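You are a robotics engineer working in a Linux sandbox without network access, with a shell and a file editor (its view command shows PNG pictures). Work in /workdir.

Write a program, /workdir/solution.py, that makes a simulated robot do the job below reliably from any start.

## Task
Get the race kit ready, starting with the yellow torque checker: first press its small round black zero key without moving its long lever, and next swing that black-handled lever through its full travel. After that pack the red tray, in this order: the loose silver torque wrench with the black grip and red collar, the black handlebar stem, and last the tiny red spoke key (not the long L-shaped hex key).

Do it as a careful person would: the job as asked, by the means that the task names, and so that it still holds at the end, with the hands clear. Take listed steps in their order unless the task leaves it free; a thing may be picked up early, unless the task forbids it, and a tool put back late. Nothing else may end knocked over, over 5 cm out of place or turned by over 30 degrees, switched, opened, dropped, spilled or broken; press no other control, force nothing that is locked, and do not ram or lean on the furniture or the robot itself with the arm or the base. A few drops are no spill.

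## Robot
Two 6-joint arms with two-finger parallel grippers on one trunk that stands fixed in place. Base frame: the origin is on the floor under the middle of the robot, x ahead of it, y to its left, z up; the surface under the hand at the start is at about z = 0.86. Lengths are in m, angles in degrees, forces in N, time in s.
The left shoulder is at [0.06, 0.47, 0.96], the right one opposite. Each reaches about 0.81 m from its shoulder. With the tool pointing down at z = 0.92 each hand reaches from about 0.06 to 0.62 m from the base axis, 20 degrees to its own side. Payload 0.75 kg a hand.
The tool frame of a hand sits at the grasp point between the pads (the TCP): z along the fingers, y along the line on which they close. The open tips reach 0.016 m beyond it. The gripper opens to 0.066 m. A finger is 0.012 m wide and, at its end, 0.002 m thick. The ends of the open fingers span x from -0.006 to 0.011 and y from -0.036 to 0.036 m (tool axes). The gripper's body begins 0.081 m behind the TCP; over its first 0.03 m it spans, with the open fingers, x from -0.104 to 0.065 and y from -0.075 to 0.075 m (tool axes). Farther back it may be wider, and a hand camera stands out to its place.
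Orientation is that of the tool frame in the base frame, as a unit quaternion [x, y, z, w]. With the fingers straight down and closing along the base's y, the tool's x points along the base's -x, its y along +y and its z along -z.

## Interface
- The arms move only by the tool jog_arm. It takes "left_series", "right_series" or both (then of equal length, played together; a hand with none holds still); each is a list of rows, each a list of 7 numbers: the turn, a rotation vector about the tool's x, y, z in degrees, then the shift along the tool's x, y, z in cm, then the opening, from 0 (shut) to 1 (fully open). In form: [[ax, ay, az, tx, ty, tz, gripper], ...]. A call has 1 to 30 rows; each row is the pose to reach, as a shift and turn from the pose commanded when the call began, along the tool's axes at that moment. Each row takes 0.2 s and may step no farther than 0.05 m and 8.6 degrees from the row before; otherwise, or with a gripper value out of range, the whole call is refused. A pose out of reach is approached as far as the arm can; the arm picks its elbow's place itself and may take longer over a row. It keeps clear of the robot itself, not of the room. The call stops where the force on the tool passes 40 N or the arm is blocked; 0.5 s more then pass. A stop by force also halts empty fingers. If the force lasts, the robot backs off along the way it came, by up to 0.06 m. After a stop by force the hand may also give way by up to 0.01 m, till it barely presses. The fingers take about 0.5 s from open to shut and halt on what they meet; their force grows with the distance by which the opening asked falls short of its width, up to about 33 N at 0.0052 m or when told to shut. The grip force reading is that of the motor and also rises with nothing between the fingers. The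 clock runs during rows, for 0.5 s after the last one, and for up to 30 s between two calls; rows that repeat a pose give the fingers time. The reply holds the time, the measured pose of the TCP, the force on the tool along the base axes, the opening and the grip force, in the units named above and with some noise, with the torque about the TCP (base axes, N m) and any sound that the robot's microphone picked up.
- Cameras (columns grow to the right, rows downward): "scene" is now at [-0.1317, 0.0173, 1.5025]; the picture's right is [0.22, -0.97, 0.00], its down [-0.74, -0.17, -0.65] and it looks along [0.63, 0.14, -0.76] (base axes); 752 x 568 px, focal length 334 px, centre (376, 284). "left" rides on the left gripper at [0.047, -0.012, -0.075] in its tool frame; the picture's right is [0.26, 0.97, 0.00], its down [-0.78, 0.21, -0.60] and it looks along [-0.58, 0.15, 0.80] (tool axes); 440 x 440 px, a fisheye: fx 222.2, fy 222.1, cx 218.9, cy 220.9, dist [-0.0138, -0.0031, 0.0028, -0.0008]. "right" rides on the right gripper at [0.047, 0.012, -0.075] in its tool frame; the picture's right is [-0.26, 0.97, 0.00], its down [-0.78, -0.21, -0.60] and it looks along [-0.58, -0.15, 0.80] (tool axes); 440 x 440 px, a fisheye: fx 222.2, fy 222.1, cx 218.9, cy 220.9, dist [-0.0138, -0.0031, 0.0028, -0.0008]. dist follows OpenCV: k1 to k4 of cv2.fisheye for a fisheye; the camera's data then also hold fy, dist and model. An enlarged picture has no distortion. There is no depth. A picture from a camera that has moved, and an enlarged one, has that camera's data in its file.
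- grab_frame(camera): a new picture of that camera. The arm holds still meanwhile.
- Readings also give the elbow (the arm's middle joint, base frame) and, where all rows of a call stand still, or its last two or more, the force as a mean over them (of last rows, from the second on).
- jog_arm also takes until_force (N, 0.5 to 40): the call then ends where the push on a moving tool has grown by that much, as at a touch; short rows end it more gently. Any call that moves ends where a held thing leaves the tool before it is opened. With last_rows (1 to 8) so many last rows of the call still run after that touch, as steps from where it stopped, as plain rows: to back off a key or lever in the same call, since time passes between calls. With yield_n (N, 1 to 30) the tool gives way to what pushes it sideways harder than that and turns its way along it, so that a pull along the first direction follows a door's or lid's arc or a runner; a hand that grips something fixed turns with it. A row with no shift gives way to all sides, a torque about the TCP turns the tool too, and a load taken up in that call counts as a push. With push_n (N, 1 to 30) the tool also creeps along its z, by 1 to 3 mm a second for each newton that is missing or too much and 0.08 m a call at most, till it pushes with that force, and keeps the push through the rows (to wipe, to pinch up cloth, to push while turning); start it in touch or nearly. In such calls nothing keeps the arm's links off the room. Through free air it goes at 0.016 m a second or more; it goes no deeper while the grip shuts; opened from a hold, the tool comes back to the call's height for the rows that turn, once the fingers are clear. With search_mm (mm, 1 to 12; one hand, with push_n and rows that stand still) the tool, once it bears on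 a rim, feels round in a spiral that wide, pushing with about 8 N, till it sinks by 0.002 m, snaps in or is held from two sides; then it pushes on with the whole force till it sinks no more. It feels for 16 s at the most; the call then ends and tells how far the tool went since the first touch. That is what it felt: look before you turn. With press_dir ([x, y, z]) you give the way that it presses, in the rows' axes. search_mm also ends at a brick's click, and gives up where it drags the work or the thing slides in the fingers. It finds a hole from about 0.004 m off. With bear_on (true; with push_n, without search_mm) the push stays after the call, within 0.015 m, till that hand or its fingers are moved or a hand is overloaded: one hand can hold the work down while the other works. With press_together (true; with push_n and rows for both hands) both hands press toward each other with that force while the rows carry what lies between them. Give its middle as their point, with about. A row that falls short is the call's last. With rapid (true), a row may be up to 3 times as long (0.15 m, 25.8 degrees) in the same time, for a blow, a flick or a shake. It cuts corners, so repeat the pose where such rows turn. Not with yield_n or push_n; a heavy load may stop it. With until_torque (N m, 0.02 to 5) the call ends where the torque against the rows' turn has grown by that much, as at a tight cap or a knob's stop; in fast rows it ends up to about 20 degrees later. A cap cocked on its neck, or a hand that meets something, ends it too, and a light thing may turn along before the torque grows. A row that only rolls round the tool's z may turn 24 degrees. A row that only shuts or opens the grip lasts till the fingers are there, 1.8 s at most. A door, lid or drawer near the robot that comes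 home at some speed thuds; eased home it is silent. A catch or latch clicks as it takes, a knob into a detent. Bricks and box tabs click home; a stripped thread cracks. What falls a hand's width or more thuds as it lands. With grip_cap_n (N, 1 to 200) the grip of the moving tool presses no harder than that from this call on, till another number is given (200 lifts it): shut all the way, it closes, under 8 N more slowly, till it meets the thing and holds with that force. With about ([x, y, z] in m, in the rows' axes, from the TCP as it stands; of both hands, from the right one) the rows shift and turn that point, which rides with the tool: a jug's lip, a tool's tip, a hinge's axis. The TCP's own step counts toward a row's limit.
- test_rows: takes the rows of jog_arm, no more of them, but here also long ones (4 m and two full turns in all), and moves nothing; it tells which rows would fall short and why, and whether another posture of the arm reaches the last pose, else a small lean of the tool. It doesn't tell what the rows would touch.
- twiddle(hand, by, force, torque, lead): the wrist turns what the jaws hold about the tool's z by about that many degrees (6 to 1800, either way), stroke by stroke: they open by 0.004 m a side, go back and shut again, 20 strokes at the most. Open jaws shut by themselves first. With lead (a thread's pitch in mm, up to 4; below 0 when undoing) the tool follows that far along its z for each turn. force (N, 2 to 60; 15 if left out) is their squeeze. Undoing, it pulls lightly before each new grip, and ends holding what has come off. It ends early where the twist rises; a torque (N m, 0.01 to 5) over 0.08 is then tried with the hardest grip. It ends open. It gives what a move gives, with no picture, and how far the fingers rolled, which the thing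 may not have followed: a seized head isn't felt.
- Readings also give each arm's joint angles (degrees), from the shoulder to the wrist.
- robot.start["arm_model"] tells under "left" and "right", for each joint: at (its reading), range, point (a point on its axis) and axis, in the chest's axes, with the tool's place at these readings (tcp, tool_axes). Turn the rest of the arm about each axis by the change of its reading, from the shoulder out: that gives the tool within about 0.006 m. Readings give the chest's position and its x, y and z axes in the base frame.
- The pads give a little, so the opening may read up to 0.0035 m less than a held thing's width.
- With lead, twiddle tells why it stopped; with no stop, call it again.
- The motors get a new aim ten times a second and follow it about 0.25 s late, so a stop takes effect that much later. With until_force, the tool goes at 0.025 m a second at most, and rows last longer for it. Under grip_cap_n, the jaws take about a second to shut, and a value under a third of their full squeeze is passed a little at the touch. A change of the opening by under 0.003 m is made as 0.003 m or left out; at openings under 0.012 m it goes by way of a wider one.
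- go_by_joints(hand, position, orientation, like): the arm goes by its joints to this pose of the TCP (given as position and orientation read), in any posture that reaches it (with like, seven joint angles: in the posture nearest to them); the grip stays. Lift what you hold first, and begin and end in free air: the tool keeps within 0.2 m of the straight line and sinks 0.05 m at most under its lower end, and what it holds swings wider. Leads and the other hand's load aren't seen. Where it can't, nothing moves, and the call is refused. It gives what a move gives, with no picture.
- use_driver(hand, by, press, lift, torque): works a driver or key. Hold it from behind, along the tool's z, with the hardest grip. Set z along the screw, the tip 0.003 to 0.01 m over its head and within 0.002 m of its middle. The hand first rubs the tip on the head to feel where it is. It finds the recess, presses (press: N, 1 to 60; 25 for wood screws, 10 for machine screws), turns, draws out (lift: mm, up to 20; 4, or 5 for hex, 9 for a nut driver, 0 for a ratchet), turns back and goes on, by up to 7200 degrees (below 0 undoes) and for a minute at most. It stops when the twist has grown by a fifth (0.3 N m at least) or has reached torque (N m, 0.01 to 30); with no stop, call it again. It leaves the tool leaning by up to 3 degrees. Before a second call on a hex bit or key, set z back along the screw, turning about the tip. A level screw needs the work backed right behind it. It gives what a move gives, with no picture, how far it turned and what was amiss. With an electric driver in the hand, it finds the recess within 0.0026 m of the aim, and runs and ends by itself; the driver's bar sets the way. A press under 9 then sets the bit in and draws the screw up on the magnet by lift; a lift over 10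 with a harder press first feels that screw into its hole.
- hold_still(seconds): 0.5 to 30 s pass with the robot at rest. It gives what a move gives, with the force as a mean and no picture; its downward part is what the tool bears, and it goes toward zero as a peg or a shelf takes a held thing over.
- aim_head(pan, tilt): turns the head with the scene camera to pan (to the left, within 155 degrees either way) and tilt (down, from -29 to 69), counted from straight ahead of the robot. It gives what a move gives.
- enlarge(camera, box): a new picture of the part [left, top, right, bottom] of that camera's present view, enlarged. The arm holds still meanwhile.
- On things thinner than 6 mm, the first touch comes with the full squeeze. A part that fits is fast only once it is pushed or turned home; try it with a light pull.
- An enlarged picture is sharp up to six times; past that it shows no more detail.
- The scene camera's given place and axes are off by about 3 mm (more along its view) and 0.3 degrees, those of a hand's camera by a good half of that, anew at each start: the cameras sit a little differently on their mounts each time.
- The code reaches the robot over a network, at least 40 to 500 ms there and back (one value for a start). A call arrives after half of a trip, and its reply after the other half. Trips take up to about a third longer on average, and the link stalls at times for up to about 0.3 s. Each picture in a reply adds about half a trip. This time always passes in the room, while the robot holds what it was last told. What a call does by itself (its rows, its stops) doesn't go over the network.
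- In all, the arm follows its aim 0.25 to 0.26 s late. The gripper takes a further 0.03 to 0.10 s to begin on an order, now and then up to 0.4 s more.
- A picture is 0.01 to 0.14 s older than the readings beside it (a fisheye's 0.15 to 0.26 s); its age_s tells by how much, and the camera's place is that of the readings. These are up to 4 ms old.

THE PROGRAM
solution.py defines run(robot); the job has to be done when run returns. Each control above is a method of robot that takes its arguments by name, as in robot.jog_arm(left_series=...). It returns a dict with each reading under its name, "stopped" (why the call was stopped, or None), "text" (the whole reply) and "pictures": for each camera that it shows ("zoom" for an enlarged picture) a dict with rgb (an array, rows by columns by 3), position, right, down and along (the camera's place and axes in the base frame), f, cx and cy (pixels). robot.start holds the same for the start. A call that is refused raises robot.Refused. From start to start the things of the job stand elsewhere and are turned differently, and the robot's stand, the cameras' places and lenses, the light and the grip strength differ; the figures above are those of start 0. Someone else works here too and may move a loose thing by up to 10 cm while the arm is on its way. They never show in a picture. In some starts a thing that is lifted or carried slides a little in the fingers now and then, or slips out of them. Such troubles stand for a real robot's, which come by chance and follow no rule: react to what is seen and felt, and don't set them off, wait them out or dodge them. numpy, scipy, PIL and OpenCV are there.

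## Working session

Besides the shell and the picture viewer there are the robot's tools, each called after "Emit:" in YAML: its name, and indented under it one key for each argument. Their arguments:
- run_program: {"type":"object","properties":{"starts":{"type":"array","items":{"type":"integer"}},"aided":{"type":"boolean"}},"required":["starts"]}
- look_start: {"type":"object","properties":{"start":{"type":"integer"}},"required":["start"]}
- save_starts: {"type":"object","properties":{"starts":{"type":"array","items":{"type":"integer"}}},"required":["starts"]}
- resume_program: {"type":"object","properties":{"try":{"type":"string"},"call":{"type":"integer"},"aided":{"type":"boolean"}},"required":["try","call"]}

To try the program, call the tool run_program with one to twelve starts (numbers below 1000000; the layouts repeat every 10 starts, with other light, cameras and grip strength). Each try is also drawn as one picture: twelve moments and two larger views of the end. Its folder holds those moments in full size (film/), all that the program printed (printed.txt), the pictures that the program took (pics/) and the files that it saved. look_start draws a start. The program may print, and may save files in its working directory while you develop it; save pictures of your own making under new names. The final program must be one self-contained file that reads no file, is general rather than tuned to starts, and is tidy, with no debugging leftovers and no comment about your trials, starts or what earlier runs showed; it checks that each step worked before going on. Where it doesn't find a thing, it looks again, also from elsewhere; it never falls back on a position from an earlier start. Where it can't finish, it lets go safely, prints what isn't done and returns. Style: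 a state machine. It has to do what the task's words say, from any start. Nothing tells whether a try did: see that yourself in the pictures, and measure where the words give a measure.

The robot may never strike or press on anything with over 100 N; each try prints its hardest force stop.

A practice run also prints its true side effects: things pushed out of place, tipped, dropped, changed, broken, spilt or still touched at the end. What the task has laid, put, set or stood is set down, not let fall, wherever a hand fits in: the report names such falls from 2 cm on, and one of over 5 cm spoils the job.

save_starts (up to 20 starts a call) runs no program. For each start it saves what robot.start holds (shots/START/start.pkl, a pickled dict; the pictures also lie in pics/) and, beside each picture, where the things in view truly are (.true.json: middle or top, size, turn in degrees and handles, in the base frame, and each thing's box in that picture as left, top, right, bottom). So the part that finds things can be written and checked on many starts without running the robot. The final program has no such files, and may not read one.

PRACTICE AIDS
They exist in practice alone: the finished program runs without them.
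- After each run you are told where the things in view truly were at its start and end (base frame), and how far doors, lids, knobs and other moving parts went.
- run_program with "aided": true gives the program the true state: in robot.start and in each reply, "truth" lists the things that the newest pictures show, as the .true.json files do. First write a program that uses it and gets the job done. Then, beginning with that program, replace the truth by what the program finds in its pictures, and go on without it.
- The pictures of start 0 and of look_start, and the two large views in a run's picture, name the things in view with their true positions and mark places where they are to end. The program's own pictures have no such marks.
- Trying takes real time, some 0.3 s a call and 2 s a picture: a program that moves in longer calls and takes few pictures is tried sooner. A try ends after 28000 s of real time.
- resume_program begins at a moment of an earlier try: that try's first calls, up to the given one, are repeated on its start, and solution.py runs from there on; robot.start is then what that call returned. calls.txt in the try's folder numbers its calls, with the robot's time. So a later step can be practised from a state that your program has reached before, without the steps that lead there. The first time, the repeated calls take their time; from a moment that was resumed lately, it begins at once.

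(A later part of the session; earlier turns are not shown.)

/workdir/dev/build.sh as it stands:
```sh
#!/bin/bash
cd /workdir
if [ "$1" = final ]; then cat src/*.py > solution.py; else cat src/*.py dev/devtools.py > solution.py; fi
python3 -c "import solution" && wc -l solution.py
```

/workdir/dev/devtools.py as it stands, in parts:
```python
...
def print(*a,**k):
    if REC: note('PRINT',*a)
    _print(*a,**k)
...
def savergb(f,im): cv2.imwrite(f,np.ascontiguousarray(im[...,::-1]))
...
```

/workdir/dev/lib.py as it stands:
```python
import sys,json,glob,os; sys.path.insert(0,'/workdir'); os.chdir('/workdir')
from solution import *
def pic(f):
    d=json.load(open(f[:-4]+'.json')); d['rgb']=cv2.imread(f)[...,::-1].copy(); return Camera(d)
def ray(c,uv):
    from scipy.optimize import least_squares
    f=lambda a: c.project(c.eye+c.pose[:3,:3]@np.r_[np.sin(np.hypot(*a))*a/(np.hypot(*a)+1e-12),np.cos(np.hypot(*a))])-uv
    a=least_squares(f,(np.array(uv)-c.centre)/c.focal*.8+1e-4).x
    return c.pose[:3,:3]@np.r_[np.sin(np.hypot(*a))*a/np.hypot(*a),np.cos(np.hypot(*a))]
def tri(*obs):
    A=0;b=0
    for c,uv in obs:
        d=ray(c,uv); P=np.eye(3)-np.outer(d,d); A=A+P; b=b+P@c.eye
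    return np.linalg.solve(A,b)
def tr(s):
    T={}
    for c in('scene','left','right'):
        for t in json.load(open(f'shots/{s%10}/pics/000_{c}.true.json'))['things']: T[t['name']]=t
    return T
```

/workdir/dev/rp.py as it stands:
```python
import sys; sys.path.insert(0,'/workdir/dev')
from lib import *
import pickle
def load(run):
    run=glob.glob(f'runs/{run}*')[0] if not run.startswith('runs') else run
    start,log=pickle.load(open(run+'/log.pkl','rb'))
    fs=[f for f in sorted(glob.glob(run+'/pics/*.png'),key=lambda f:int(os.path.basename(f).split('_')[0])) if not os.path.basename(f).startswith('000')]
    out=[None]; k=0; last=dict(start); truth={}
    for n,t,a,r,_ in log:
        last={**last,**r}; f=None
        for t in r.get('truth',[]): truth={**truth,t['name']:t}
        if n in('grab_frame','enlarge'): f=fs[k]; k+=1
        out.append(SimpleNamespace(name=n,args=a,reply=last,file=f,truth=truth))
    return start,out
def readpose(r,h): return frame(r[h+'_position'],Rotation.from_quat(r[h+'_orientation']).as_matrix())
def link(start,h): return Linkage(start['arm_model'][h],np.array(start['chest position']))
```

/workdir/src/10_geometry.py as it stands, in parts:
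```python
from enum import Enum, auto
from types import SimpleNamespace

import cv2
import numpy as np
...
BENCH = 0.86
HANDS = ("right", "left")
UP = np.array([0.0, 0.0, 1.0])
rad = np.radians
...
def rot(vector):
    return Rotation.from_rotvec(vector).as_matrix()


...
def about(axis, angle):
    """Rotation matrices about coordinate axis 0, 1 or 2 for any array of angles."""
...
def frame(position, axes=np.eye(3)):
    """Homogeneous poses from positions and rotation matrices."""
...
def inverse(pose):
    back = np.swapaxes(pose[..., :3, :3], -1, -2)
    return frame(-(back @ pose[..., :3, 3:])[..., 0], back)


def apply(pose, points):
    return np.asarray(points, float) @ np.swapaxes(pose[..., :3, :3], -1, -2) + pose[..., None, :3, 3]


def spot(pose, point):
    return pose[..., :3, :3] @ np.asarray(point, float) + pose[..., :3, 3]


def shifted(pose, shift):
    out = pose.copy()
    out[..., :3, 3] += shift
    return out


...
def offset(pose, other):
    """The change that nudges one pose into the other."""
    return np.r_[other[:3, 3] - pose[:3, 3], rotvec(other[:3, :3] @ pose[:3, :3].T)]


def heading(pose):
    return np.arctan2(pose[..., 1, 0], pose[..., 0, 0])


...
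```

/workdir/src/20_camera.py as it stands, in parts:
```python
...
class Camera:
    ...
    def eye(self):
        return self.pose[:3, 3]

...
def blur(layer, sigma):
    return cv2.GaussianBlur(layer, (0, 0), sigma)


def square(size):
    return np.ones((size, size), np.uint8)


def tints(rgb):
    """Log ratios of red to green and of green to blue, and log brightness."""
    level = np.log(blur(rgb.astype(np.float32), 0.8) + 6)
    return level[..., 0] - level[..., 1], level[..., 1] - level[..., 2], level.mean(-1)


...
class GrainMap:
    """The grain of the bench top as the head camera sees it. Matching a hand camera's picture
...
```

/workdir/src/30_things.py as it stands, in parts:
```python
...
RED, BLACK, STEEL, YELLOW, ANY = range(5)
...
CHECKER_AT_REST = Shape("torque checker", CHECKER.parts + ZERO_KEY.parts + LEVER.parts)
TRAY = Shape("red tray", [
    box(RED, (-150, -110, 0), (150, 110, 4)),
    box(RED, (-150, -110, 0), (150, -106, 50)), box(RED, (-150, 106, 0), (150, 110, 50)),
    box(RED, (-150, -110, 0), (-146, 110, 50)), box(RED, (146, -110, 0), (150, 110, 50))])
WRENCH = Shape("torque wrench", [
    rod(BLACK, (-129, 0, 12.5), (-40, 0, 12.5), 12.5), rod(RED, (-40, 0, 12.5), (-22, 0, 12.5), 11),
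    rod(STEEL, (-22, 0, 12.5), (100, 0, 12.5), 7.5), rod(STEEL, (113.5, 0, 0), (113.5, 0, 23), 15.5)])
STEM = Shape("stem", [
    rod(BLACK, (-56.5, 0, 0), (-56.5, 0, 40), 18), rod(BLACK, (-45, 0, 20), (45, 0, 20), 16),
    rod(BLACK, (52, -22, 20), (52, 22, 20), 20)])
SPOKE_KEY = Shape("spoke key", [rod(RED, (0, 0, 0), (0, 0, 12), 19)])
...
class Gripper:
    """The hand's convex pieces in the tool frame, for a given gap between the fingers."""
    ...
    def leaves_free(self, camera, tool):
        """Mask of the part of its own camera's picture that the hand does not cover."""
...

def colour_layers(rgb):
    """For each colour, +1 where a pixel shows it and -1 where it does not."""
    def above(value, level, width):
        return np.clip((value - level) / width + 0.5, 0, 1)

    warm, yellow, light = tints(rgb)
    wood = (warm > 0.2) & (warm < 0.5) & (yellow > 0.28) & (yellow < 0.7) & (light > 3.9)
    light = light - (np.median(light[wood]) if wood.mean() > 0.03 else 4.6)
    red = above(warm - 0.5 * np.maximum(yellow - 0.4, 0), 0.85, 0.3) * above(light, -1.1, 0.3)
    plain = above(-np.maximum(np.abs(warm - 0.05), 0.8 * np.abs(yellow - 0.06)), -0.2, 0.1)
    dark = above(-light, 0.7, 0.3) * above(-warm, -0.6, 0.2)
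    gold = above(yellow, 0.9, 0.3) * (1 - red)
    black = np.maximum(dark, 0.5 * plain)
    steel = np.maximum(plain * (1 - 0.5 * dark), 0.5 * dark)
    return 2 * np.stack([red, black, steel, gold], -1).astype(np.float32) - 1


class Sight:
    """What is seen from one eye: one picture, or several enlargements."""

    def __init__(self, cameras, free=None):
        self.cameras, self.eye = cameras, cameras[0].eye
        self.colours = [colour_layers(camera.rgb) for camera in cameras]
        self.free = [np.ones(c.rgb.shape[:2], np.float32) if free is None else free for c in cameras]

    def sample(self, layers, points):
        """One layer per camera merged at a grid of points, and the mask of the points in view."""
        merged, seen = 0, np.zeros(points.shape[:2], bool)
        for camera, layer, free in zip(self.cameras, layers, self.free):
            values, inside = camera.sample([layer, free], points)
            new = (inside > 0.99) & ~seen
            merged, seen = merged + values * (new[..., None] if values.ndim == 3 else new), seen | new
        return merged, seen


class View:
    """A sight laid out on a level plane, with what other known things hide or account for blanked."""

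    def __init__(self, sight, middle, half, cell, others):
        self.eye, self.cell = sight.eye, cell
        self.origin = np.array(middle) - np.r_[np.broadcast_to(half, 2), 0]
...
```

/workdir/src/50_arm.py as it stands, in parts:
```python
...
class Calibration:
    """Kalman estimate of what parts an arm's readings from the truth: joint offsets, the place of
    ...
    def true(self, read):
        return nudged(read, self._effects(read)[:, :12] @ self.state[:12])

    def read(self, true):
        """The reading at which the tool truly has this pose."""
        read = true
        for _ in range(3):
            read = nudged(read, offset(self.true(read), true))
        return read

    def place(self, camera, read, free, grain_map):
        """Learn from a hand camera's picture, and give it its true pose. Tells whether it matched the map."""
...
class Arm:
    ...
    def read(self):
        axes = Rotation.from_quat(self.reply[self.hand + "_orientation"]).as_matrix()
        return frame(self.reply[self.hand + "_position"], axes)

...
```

```bash
cd /workdir; python3 - <<'E'
import re
p='src/30_things.py'; s=open(p).read()
a=s.index('def colour_layers'); 
new='''def colour_layers(rgb):
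    """For each colour, +1 where a pixel shows it and -1 where it does not."""
    def above(value, level, width):
        return np.clip((value - level) / width + 0.5, 0, 1)

    warm, yellow, light = tints(rgb)
    wood = (warm > 0.2) & (warm < 0.5) & (yellow > 0.28) & (yellow < 0.7) & (light > 3.9)
    light = light - (np.median(light[wood]) if wood.mean() > 0.03 else 4.6)
    red = above(warm - 0.5 * np.maximum(yellow - 0.4, 0), 0.85, 0.3) * above(light + warm, -0.3, 0.3)
    plain = above(-np.maximum(np.abs(warm - 0.05), 0.8 * np.abs(yellow - 0.06)), -0.2, 0.1)
    dark = above(-light, 0.7, 0.3) * above(-warm, -0.6, 0.2)
    gold = above(yellow, 0.9, 0.3) * (1 - red)
    black = np.maximum(dark, 0.5 * plain)
    steel = np.maximum(plain * (1 - 0.5 * dark), 0.5 * dark)
    return 2 * np.stack([red, black, steel, gold], -1).astype(np.float32) - 1


class Sight:
    """What is seen from one eye: one picture, or several enlargements. free masks the usable
    part of a picture; in_the_way lists the shapes and poses of arms in view."""

    def __init__(self, cameras, free=None, in_the_way=()):
        self.cameras, self.eye, self.in_the_way = cameras, cameras[0].eye, list(in_the_way)
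        self.colours = [colour_layers(camera.rgb) for camera in cameras]
        self.free = [np.ones(c.rgb.shape[:2], np.float32) if free is None else free for c in cameras]

    def sample(self, layers, points):
        """One layer per camera merged at a grid of points, and the mask of the points in view."""
        merged, seen = 0, np.zeros(points.shape[:2], bool)
        for camera, layer, free in zip(self.cameras, layers, self.free):
            values, inside = camera.sample([layer, free], points)
            new = (inside > 0.99) & ~seen
            merged, seen = merged + values * (new[..., None] if values.ndim == 3 else new), seen | new
        return merged, seen


class View:
    """A sight laid out on a level plane, with what other known things hide or account for blanked."""

    def __init__(self, sight, middle, half, cell, others):
        self.eye, self.cell = sight.eye, cell
        self.origin = np.array(middle) - np.r_[np.broadcast_to(half, 2), 0]
        x, y = (np.arange(0, 2 * h, cell) for h in np.broadcast_to(half, 2))
        self.points = self.origin + np.stack(np.broadcast_arrays(x[:, None], y[None, :], 0.0), -1)
        self.colours, self.open = sight.sample(sight.colours, self.points)
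        self.gains = np.moveaxis(self.colours, -1, 0).copy()
        self.taken = np.zeros(self.gains.shape, bool)
        mirroring = np.minimum(-self.gains[RED], np.maximum(-self.gains[BLACK], 0))
        for shape, pose in others + sight.in_the_way:
            for part in shape.parts:
                corners = apply(pose, part.corners)
                like = self.mask(corners, 0.0015)
                self.taken[slice(None) if part.colour == ANY else part.colour] |= like
                if shape is TRAY:
                    self.gains[STEEL][like] = mirroring[like]
                if corners[:, 2].max() > middle[2] + 0.002:
                    corners[:, 2] = np.maximum(corners[:, 2], middle[2])
                    self.open &= ~self.mask(corners, 0.001)
        self.gains[self.taken] = np.minimum(self.gains[self.taken], 0)
        self.gains *= self.open

    def cells(self, points):
        """Where points appear, as columns and rows in sixteenths of a cell."""
        rays = points - self.eye
        flat = self.eye[:2] + rays[:, :2] * ((self.origin[2] - self.eye[2]) / np.minimum(rays[:, 2:], -0.01))
        return np.round((flat - self.origin[:2])[:, ::-1] / self.cell * 16).astype(np.int32)

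    def grown(self, mask, distance):
        return cv2.dilate(mask.astype(np.uint8), square(2 * int(round(distance / self.cell)) + 1)) > 0

    def mask(self, corners, grow):
        out = np.zeros(self.open.shape, np.uint8)
        cv2.fillConvexPoly(out, cv2.convexHull(self.cells(corners)), 1, shift=4)
        return self.grown(out, grow)

    def paint(self, shape, pose):
        """The thing's colours as they would appear, counted from 1."""
        out = np.zeros(self.open.shape, np.uint8)
        cells = self.cells(apply(pose, shape.corners))
        ends = np.cumsum([len(part.corners) for part in shape.parts])
        for part, end in zip(shape.parts, ends):
            cv2.fillConvexPoly(out, cv2.convexHull(cells[end - len(part.corners):end]), part.colour + 1, shift=4)
        return out

    def gain(self, shape, pose):
        painted = self.paint(shape, pose)
        return sum(float(self.gains[c][painted == c + 1].sum()) for c in shape.colours)

    def quality(self, shape, pose):
        """How well the thing's colours fill its outline and end there (1 at best), and the share in view."""
        painted = self.paint(shape, pose)
        fills, spills = [], []
        for colour in shape.colours:
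            inside, gain = painted == colour + 1, self.gains[colour]
            telling = inside & self.open & ~self.taken[colour]
            rim = self.grown(inside, 0.007) & ~self.grown(painted, 0.002)
            if telling.sum() > max(0.00006 / self.cell ** 2, 0.3 * (inside & self.open).sum()):
                fills.append((gain[telling].mean() + 1) / 2)
                spills.append((gain[rim] > 0.3).mean() if rim.any() else 0)
        if not fills:
            return 0.0, 0.0
        return (np.mean(fills) + min(fills)) / 2 - np.mean(spills), self.open[painted > 0].mean()


class Match(NamedTuple):
    """Where a thing is seen, how well it fits there and which share of it is in view."""

    pose: np.ndarray
    quality: float
    share: float

    def merit(self):
        return self.quality * min(1.0, self.share / 0.45)


def climb(score, count, step=4.0, least=0.3):
    """Pattern search for the best of count values, starting from zeros."""
    units = np.eye(count)
    moves = [s * u for u in units for s in (1, -1)]
    pairs = [s * units[i] + t * units[j] for i in range(count) for j in range(i) for s in (0.7, -0.7) for t in (0.7, -0.7)]
    values = np.zeros(count)
    best = score(values)
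    while step >= least:
        for choices in (moves, pairs):
            before = best
            for move in choices:
                while (trial := score(values + step * move)) > best:
                    values, best = values + step * move, trial
            if best > before:
                break
        else:
            step /= 2
    return values


def fit(shape, pose, sights, others, freedom=(0, 1, 5), pivot=None):
    """Adjust a thing's pose to what is seen. freedom names the shifts (0 to 2) and turns (3 to 5)
    allowed, along the axes of pivot."""
    middle = spot(pose, shape.middle)
    pivot = frame(middle) if pivot is None else pivot
    cell = float(np.clip(shape.radius / 110, 0.0004, 0.0012))
    views = [View(sight, middle, 1.15 * shape.radius + 0.03, cell, others) for sight in sights]
    units = np.eye(6)[list(freedom)] * np.r_[[0.001] * 3, [0.0015 / shape.radius * (shape is not SPOKE_KEY)] * 3]
    relative = inverse(pivot) @ pose

    def placed(values):
        change = values @ units
        return pivot @ frame(change[:3], rot(change[3:])) @ relative

    def score(values):
        trial = placed(values)
        return sum(view.gain(shape, trial) for view in views) - 1e-6 / cell ** 2 * (values ** 2).sum() / 4

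    pose = placed(climb(score, len(freedom)))
    quality, share = np.array([view.quality(shape, pose) for view in views]).T
    return Match(pose, quality @ share / (share.sum() + 1e-9), share.max())


def find(shape, sight, others, middle, half):
    """The best match of a thing lying within half the sides of a rectangle round a point of the bench."""
    cell = float(np.clip(shape.radius / 25, 0.002, 0.006))
    middle = np.r_[middle[:2], BENCH + shape.middle[2]]
    view = View(sight, middle, np.add(half, shape.radius), cell, others)
    stencil = View(sight, middle, cell * np.ceil((shape.radius + 0.04) / cell), cell, [])
    anchor = (int(round((middle[0] - stencil.origin[0]) / cell)),) * 2
    best, best_yaw = np.full(view.open.shape, -np.inf, np.float32), np.zeros(view.open.shape)
    for yaw in [0.0] if shape is SPOKE_KEY else np.linspace(0, 2 * np.pi, 60, endpoint=False):
        turned = about(2, yaw)
        painted = stencil.paint(shape, frame(middle - turned @ shape.middle, turned))
        rim = stencil.grown(painted, 3 * cell) & ~stencil.grown(painted, cell)
        score = 0
        for colour in shape.colours:
            inside = painted == colour + 1
            near = rim & stencil.grown(inside, 3 * cell)
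            kernel = inside / max(inside.sum(), 1) - 0.5 * near / max(near.sum(), 1)
            score = score + cv2.filter2D(view.gains[colour], -1, kernel.astype(np.float32), anchor=anchor)
        best_yaw[score > best] = yaw
        best = np.maximum(best, score)
    best[(np.abs(view.points[..., :2] - middle[:2]) > half).any(-1)] = -np.inf
    matches = []
    for _ in range(4):
        at = np.unravel_index(best.argmax(), best.shape)
        for yaw in (best_yaw[at], best_yaw[at] + np.pi) if shape is STEM else (best_yaw[at],):
            turned = about(2, yaw)
            matches.append(fit(shape, frame(view.points[at] - turned @ shape.middle, turned), [sight], others))
        if max(map(Match.merit, matches)) > 0.75:
            break
        best[np.linalg.norm(view.points - view.points[at], axis=-1) < 0.04] = -np.inf
    return max(matches, key=Match.merit)


def find_slit(sight, others, middle, half):
    """The best match of the spoke key round a point of its floor, told by the dark slit across its
    top. That gives its heading, and shows even against the red tray."""
    top, cell = 2 * SPOKE_KEY.middle[2] * UP, 0.0007
    view = View(sight, middle + top, np.add(half, 0.035), cell, others)
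    shade = sight.sample([np.log(blur(c.rgb[..., 0].astype(np.float32), 0.6) + 6) for c in sight.cameras], view.points)[0]
    red = cv2.morphologyEx(view.colours[..., RED] * view.open, cv2.MORPH_CLOSE, square(11)) > 0.3
    groove = np.clip(cv2.morphologyEx(shade, cv2.MORPH_BLACKHAT, square(11)) / 0.2, 0, 1) * (red & view.open)
    x, y = np.mgrid[-48:49, -48:49] * cell
    out = np.hypot(x, y)

    def mean(layer, mask):
        return cv2.filter2D(layer.astype(np.float32), -1, (mask / mask.sum()).astype(np.float32))

    hole, inside = mean(groove, out < 0.002), mean(red, out < 0.017)
    allowed = (np.abs(view.points[..., :2] - middle[:2]) <= half).all(-1)
    matches = []
    for yaw in rad(np.arange(0, 180, 6)):
        across, along = np.abs(x * np.cos(yaw) + y * np.sin(yaw)), y * np.cos(yaw) - x * np.sin(yaw)
        line = (across < 0.0009) & (out > 0.004) & (out < 0.017)
        halves = [mean(groove, line & (side * along > 0)) for side in (1, -1)]
        around = ((across > 0.004) & (out < 0.015)) / 4 + ((across < 0.002) & (out > 0.023) & (out < 0.033))
        score = ((np.minimum(*halves) + hole) / 2 - mean(groove, around) - 2 * (1 - inside)) * allowed
        at = np.unravel_index(score.argmax(), score.shape)
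        matches.append(Match(frame(view.points[at] - top, about(2, yaw)), float(score[at]), 1.0))
    return max(matches, key=Match.merit)
'''
open(p,'w').write(s[:a]+new)
p='src/10_geometry.py'; s=open(p).read()
s=s.replace('from types import SimpleNamespace\n','from types import SimpleNamespace\nfrom typing import NamedTuple\n'); open(p,'w').write(s)
E
dev/build.sh final
cat > /tmp/c5.py <<'E'
import sys; sys.path.insert(0,'/workdir/dev')
from rp import *
import time
np.set_printoptions(precision=1,suppress=True)
N={WRENCH:'torque wrench',STEM:'stem',SPOKE_KEY:'spoke key',TRAY:'red race tray'}
for run in ['003_start1','003_start8','006_start17','006_start23','007_start2','008']:
    start,L=load(run)
    for i,c in enumerate(L):
        if c and c.name=='enlarge' and i+2<len(L) and L[i+1].name==L[i+2].name=='enlarge' and L[i-1].name!='enlarge':
            s=Sight([pic(L[i+k].file) for k in range(3)]); T={**tr(int(glob.glob(f'runs/{run}*')[0].split('start')[1])),**L[i+2].truth}; P={}; o=''; t0=time.time()
            for sh in (CHECKER_AT_REST,TRAY,WRENCH,STEM,SPOKE_KEY):
                m=find(sh,s,list(P.items()),(.455,0),(.265,.5)); 
                if sh in N: o+=' %s q%.2f v%.2f e%s |'%(sh.name[-6:],m.quality,m.share,((spot(m.pose,sh.middle)-T[N[sh]]['centre'])[:2]*1e3).round())
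                if sh is SPOKE_KEY:
                    k=find_slit(s,list(P.items()),m.pose[:3,3],.003); o+=' slit %.2f yaw %.0f/%.0f'%(k.quality,np.degrees(heading(k.pose)),T[N[sh]]['yaw']%180)
                    k=find_slit(s,list(P.items()),P[TRAY][:3,3]+.004*UP,.14); o+=' tray %.2f yaw %.0f %s'%(k.quality,np.degrees(heading(k.pose)),(k.pose[:2,3]*1e3).round())
                P[sh]=m.pose
            print(run,i,o,'%.1fs'%(time.time()-t0))
E
python3 /tmp/c5.py
```

```text
1402 solution.py
003_start1 5  d tray q0.98 v1.00 e[0. 0.] | wrench q0.84 v1.00 e[ 2. -3.] | stem q0.90 v1.00 e[ 2. -1.] | ke key q0.98 v1.00 e[ 1. -2.] | slit 0.94 yaw 42/45 tray 0.52 yaw 6 [493. 172.] 2.5s
003_start8 5  d tray q0.99 v1.00 e[ 2. -4.] | wrench q0.77 v1.00 e[ 2. -4.] | stem q0.79 v1.00 e[ 2. -5.] | ke key q1.00 v1.00 e[ 2. -5.] | slit 0.93 yaw 138/140 tray 0.32 yaw 174 [477. 161.] 2.4s
007_start2 5  d tray q0.97 v1.00 e[-4.  2.] | wrench q0.80 v1.00 e[-1. -6.] | stem q0.84 v1.00 e[-4. -0.] | ke key q0.99 v1.00 e[-3. -0.] | slit 0.96 yaw 126/123 tray 0.13 yaw 6 [537. 255.] 2.4s
008 5  d tray q0.98 v1.00 e[6. 2.] | wrench q0.82 v1.00 e[ 7. -2.] | stem q0.89 v1.00 e[11. -0.] | ke key q1.00 v1.00 e[ 9. -1.] | slit 0.91 yaw 0/0 tray 0.44 yaw 6 [501. 167.] 2.3s
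008 75  d tray q0.98 v1.00 e[6. 2.] | wrench q0.82 v1.00 e[ 7. -2.] | stem q0.89 v1.00 e[10. -0.] | ke key q1.00 v1.00 e[ 9. -1.] | slit 0.92 yaw 0/0 tray 0.39 yaw 6 [501. 162.] 2.3s
008 107  d tray q0.98 v1.00 e[6. 2.] | wrench q0.84 v1.00 e[ 7. -0.] | stem q0.89 v1.00 e[11. -0.] | ke key q1.00 v1.00 e[ 9. -1.] | slit 0.91 yaw 0/0 tray 0.42 yaw 6 [501. 158.] 2.3s
008 139  d tray q0.92 v1.00 e[7. 2.] | wrench q0.73 v0.96 e[25.  7.] | stem q0.87 v1.00 e[10. -0.] | ke key q1.00 v1.00 e[9. 0.] | slit 0.91 yaw 0/0 tray 0.38 yaw 174 [501. 119.] 2.4s
008 179  d tray q0.85 v1.00 e[6. 2.] | wrench q0.63 v0.96 e[24.  5.] | stem q0.75 v0.72 e[39. 16.] | ke key q1.00 v1.00 e[ 9. -1.] | slit 0.91 yaw 0/0 tray 0.36 yaw 174 [504. 163.] 2.6s
008 207  d tray q0.85 v1.00 e[6. 2.] | wrench q0.64 v0.96 e[24.  5.] | stem q0.75 v0.72 e[39. 16.] | ke key q0.99 v1.00 e[ 7. -0.] | slit 0.95 yaw 108/109 tray 0.35 yaw 6 [504. 147.] 2.6s
008 241  d tray q0.84 v1.00 e[6. 2.] | wrench q0.61 v0.96 e[24.  5.] | stem q0.77 v0.73 e[40. 16.] | ke key q0.54 v1.00 e[223. 241.] | slit -0.00 yaw 0/143 tray 0.88 yaw 144 [332. 139.] 2.7s
```

```bash
cd /workdir; sed -n '/^def overlay/,/^def savergb/p' dev/devtools.py > dev/ov.py; echo "exec(open('/workdir/dev/ov.py').read())" >> dev/lib.py; cat > /tmp/c6.py <<'E'
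import sys; sys.path.insert(0,'/workdir/dev')
from rp import *
np.set_printoptions(precision=1,suppress=True)
start,L=load('008'); i=139
s=Sight([pic(L[i+k].file) for k in range(3)]); P={}
for sh in (CHECKER_AT_REST,TRAY,WRENCH): P[sh]=find(sh,s,list(P.items()),(.455,0),(.265,.5)).pose
print(L[i+2].truth['torque wrench'],P[WRENCH][:3,3])
w=P.pop(WRENCH); w[2,3]=.864; m=fit(WRENCH,w,[s],list(P.items())); print(m.pose[:3,3],m[1:])
v=View(s,spot(m.pose,WRENCH.middle),(.16,.06),.0006,list(P.items()))
g=lambda a: np.repeat(np.uint8((a+1)*127)[...,None],3,2)
pa=v.paint(WRENCH,m.pose); rgb=s.sample([c.rgb.astype(np.float32) for c in s.cameras],v.points)[0].astype(np.uint8)
ims=[rgb,g(v.gains[BLACK]),g(v.gains[STEEL]),g(v.gains[RED])]
e=cv2.morphologyEx(pa,cv2.MORPH_GRADIENT,square(2))>0
for im in ims: im[e]=(0,255,0)
savergb('/tmp/a.png',np.hstack(ims))
E
python3 /tmp/c6.py
```

```text
{'name': 'torque wrench', 'centre': [0.358, 0.256, 0.88], 'size': [0.258, 0.031, 0.031], 'yaw': 4.0, 'tilt': 0, 'foot_top_z': [0.865, 0.896]} [0.4 0.3 0.9]
[0.4 0.3 0.9] (np.float64(0.7043628847374653), np.float64(0.9735225587799196))
```

View /tmp/a.png

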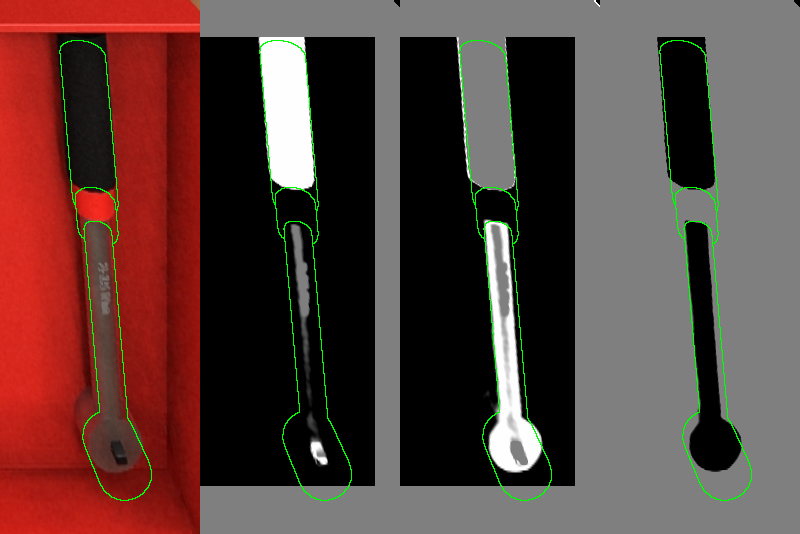

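```bash
cd /workdir; python3 - <<'E'
p='src/30_things.py'; s=open(p).read()
s=s.replace('''        cells = self.cells(apply(pose, shape.corners))
        ends = np.cumsum([len(part.corners) for part in shape.parts])
        for part, end in zip(shape.parts, ends):
            cv2.fillConvexPoly(out, cv2.convexHull(cells[end - len(part.corners):end]), part.colour + 1, shift=4)
        return out
''','''        cells = np.split(self.cells(apply(pose, shape.corners)), np.cumsum([len(part.corners) for part in shape.parts]))
        layers = list(zip(shape.parts, cells))
        if shape is WRENCH:
            eye = spot(inverse(pose), self.eye)
            layers.sort(key=lambda layer: layer[0].half[2] - abs(layer[0].pose[0, 3] - eye[0]))
        for part, corners in layers:
            cv2.fillConvexPoly(out, cv2.convexHull(corners), part.colour + 1, shift=4)
        return out
''')
open(p,'w').write(s)
E
dev/build.sh final; python3 /tmp/c5.py | cut -c1-120
cat > /tmp/c7.py <<'E'
import sys; sys.path.insert(0,'/workdir/dev')
from rp import *
np.set_printoptions(precision=1,suppress=True,linewidth=200)
start,L=load('008'); cal={h:Calibration(link(start,h)) for h in HANDS}
N={WRENCH:'torque wrench',STEM:'stem',SPOKE_KEY:'spoke key',TRAY:'red race tray'}
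for i,c in enumerate(L):
    if not c or not c.file: continue
    if c.name=='enlarge' and i+2<len(L) and L[i+1].name==L[i+2].name=='enlarge':
        t=[pic(L[i+k].file) for k in range(3)]; gm=GrainMap(t); s=Sight(t); P={}
        for sh in (CHECKER_AT_REST,TRAY,WRENCH,STEM): P[sh]=find(sh,s,list(P.items()),(.455,0),(.265,.5)).pose
    h=c.args['camera']
    if h in HANDS:
        cam=pic(c.file); read=readpose(c.reply,h); gap=c.reply[h+'_finger_gap']; free=Gripper(gap).leaves_free(cam,read); C=cal[h]
        C.covariance+=np.diag(np.r_[rad([.2]*6),[.0015]*3,[0]*9]**2); C.place(cam,read,free,gm); tool=C.true(read)
        if i in(93,98,125,129,161,166):
            sh=WRENCH if i<150 else STEM; T=c.truth[N[sh]]
            pose=frame(np.array(T['centre'])+[.007,0,-.0035*(sh is WRENCH)]-about(2,rad(T['yaw']))@sh.middle,about(2,rad(T['yaw'])))
            pose[:3,3]-=tool[:3,1]*spot(inverse(tool),spot(pose,sh.middle))[1]
            near=Sight([cam],free); far=Sight([pic(L[i+1].file)],None,[(Gripper(gap),tool)]); oth=[(a,b) for a,b in P.items() if a is not sh]
            print(i,sh.name,'true tilt',T['tilt'],'foot/top',T['foot_top_z'])
            for name,ss in(('near',[near]),('far',[far]),('both',[near,far])):
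              for d in (0,.012):
                m=fit(sh,shifted(pose,d*pose[:3,0]),ss,oth,(0,2,4),tool); e=offset(pose,m.pose)
                print('   ',name,'q%.2f v%.2f'%m[1:],pose[:3,:3].T@(spot(m.pose,sh.middle)-spot(pose,sh.middle))*1e3,pose[:3,:3].T@np.degrees(e[3:]),end='')
              print()
E
python3 /tmp/c7.py
```

```text
1405 solution.py
003_start1 5  d tray q0.98 v1.00 e[0. 0.] | wrench q0.84 v1.00 e[ 2. -3.] | stem q0.90 v1.00 e[ 2. -1.] | ke key q0.98 v
003_start8 5  d tray q0.99 v1.00 e[ 2. -4.] | wrench q0.77 v1.00 e[ 2. -4.] | stem q0.79 v1.00 e[ 2. -5.] | ke key q1.00
007_start2 5  d tray q0.97 v1.00 e[-4.  2.] | wrench q0.85 v1.00 e[-2. -1.] | stem q0.84 v1.00 e[-4. -0.] | ke key q0.99
008 5  d tray q0.98 v1.00 e[6. 2.] | wrench q0.82 v1.00 e[ 7. -2.] | stem q0.89 v1.00 e[11. -0.] | ke key q1.00 v1.00 e[
008 75  d tray q0.98 v1.00 e[6. 2.] | wrench q0.82 v1.00 e[ 7. -2.] | stem q0.89 v1.00 e[10. -0.] | ke key q1.00 v1.00 e
008 107  d tray q0.98 v1.00 e[6. 2.] | wrench q0.85 v1.00 e[7. 0.] | stem q0.89 v1.00 e[11. -0.] | ke key q1.00 v1.00 e[
008 139  d tray q0.92 v1.00 e[7. 2.] | wrench q0.74 v0.95 e[11.  4.] | stem q0.87 v1.00 e[10. -0.] | ke key q1.00 v1.00 
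008 179  d tray q0.85 v1.00 e[6. 2.] | wrench q0.63 v0.95 e[11.  4.] | stem q0.73 v0.73 e[37. 15.] | ke key q1.00 v1.00 
008 207  d tray q0.85 v1.00 e[6. 2.] | wrench q0.64 v0.95 e[11.  4.] | stem q0.74 v0.72 e[40. 16.] | ke key q0.99 v1.00 
008 241  d tray q0.84 v1.00 e[6. 2.] | wrench q0.65 v0.97 e[10.  4.] | stem q0.76 v0.71 e[41. 17.] | ke key q0.54 v1.00 
93 torque wrench true tilt 0 foot/top [0.937, 0.969]
    near q0.74 v0.65 [ 0.4  0.  -0.3] [-0. -4. -0.]    near q0.77 v0.62 [0.3 0.  0.4] [-0. -2. -0.]
    far q0.83 v0.64 [-2.7 -0.   1.7] [ 0. -0.  0.]    far q0.84 v0.64 [-3.1  0.   1.9] [ 0. -0.  0.]
    both q0.81 v0.64 [-1.2 -0.   2.5] [0.  0.5 0. ]    both q0.81 v0.64 [-1.8  0.   2.3] [0.  0.8 0. ]
98 torque wrench true tilt 0 foot/top [0.932, 0.965]
    near q0.65 v0.55 [0.1 0.  9. ] [-0.  -0.3  0. ]    near q0.67 v0.54 [0.  0.1 9.1] [ 0.  0. -0.]
    far q0.87 v0.75 [-0.2  0.   3. ] [ 0.   0.2 -0. ]    far q0.86 v0.76 [-0.   0.1  2.7] [ 0.   0.5 -0. ]
    both q0.78 v0.75 [-0.2  0.   4.3] [-0.  -0.9  0. ]    both q0.79 v0.75 [0.2 0.1 4.1] [-0.  -0.4  0. ]
125 torque wrench true tilt 2 foot/top [0.916, 0.955]
    near q0.80 v0.71 [ 5.1 -0.1 -6.2] [ 0.  -4.5  0.1]    near q0.80 v0.71 [ 5.6 -0.2 -7.5] [ 0.  -4.5  0.1]
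    far q0.92 v0.76 [-0.3 -0.  -1.7] [-0.   2.2 -0. ]    far q0.92 v0.76 [ 0.2 -0.  -1.5] [-0.  2. -0.]
    both q0.87 v0.76 [ 0.6 -0.  -1.9] [-0.   1.5 -0. ]    both q0.87 v0.76 [ 0.6 -0.1 -2.5] [-0.   1.3 -0. ]
129 torque wrench true tilt 3 foot/top [0.936, 0.973]
    near q0.57 v0.67 [-0.2 -0.1  3.8] [-0.  -3.  -0.1]    near q0.67 v0.44 [ -2.1   0.2 -10.5] [ 0.  11.5  0.2]
    far q1.00 v0.49 [ 0.8 -0.   1.8] [0.  0.5 0. ]    far q0.99 v0.49 [ 1.3 -0.   1.6] [0.  0.5 0. ]
    both q0.74 v0.65 [ 0.3 -0.1  4.5] [-0.  -1.6 -0. ]    both q0.74 v0.67 [ 0.2 -0.1  5.5] [-0.  -2.7 -0. ]
161 stem true tilt 8 foot/top [0.917, 0.966]
    near q0.76 v0.92 [ 0.8 -0.   0. ] [-0.  -2.5  0.5]    near q0.76 v0.92 [0.6 0.2 0.5] [-0.  -3.   0.6]
    far q0.83 v0.54 [-1.2  0.7  3.6] [-0.  -3.5  0.7]    far q0.83 v0.53 [1.4 0.7 3.3] [-0.1 -6.1  1.2]
    both q0.78 v0.91 [0.5 0.2 1.2] [-0.  -2.3  0.4]    both q0.78 v0.91 [0.7 0.2 0.8] [-0.  -2.   0.4]
166 stem true tilt 11 foot/top [0.933, 0.982]
    near q0.83 v0.94 [-7.3 -0.2 -1. ] [-0. -0. -0.]    near q0.84 v0.96 [ 0.4 -0.1 -0.6] [ 0.   3.1 -0.7]
    far q0.84 v0.54 [-1.6  0.5  2.2] [ 0.   0.4 -0.1]    far q0.83 v0.55 [0.1 0.8 2.9] [-0.  -0.1  0. ]
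    both q0.84 v0.95 [-2.9  0.2  0.7] [ 0.   0.4 -0.1]    both q0.83 v0.95 [-1.5  0.3  1. ] [ 0.   0.8 -0.2]
```

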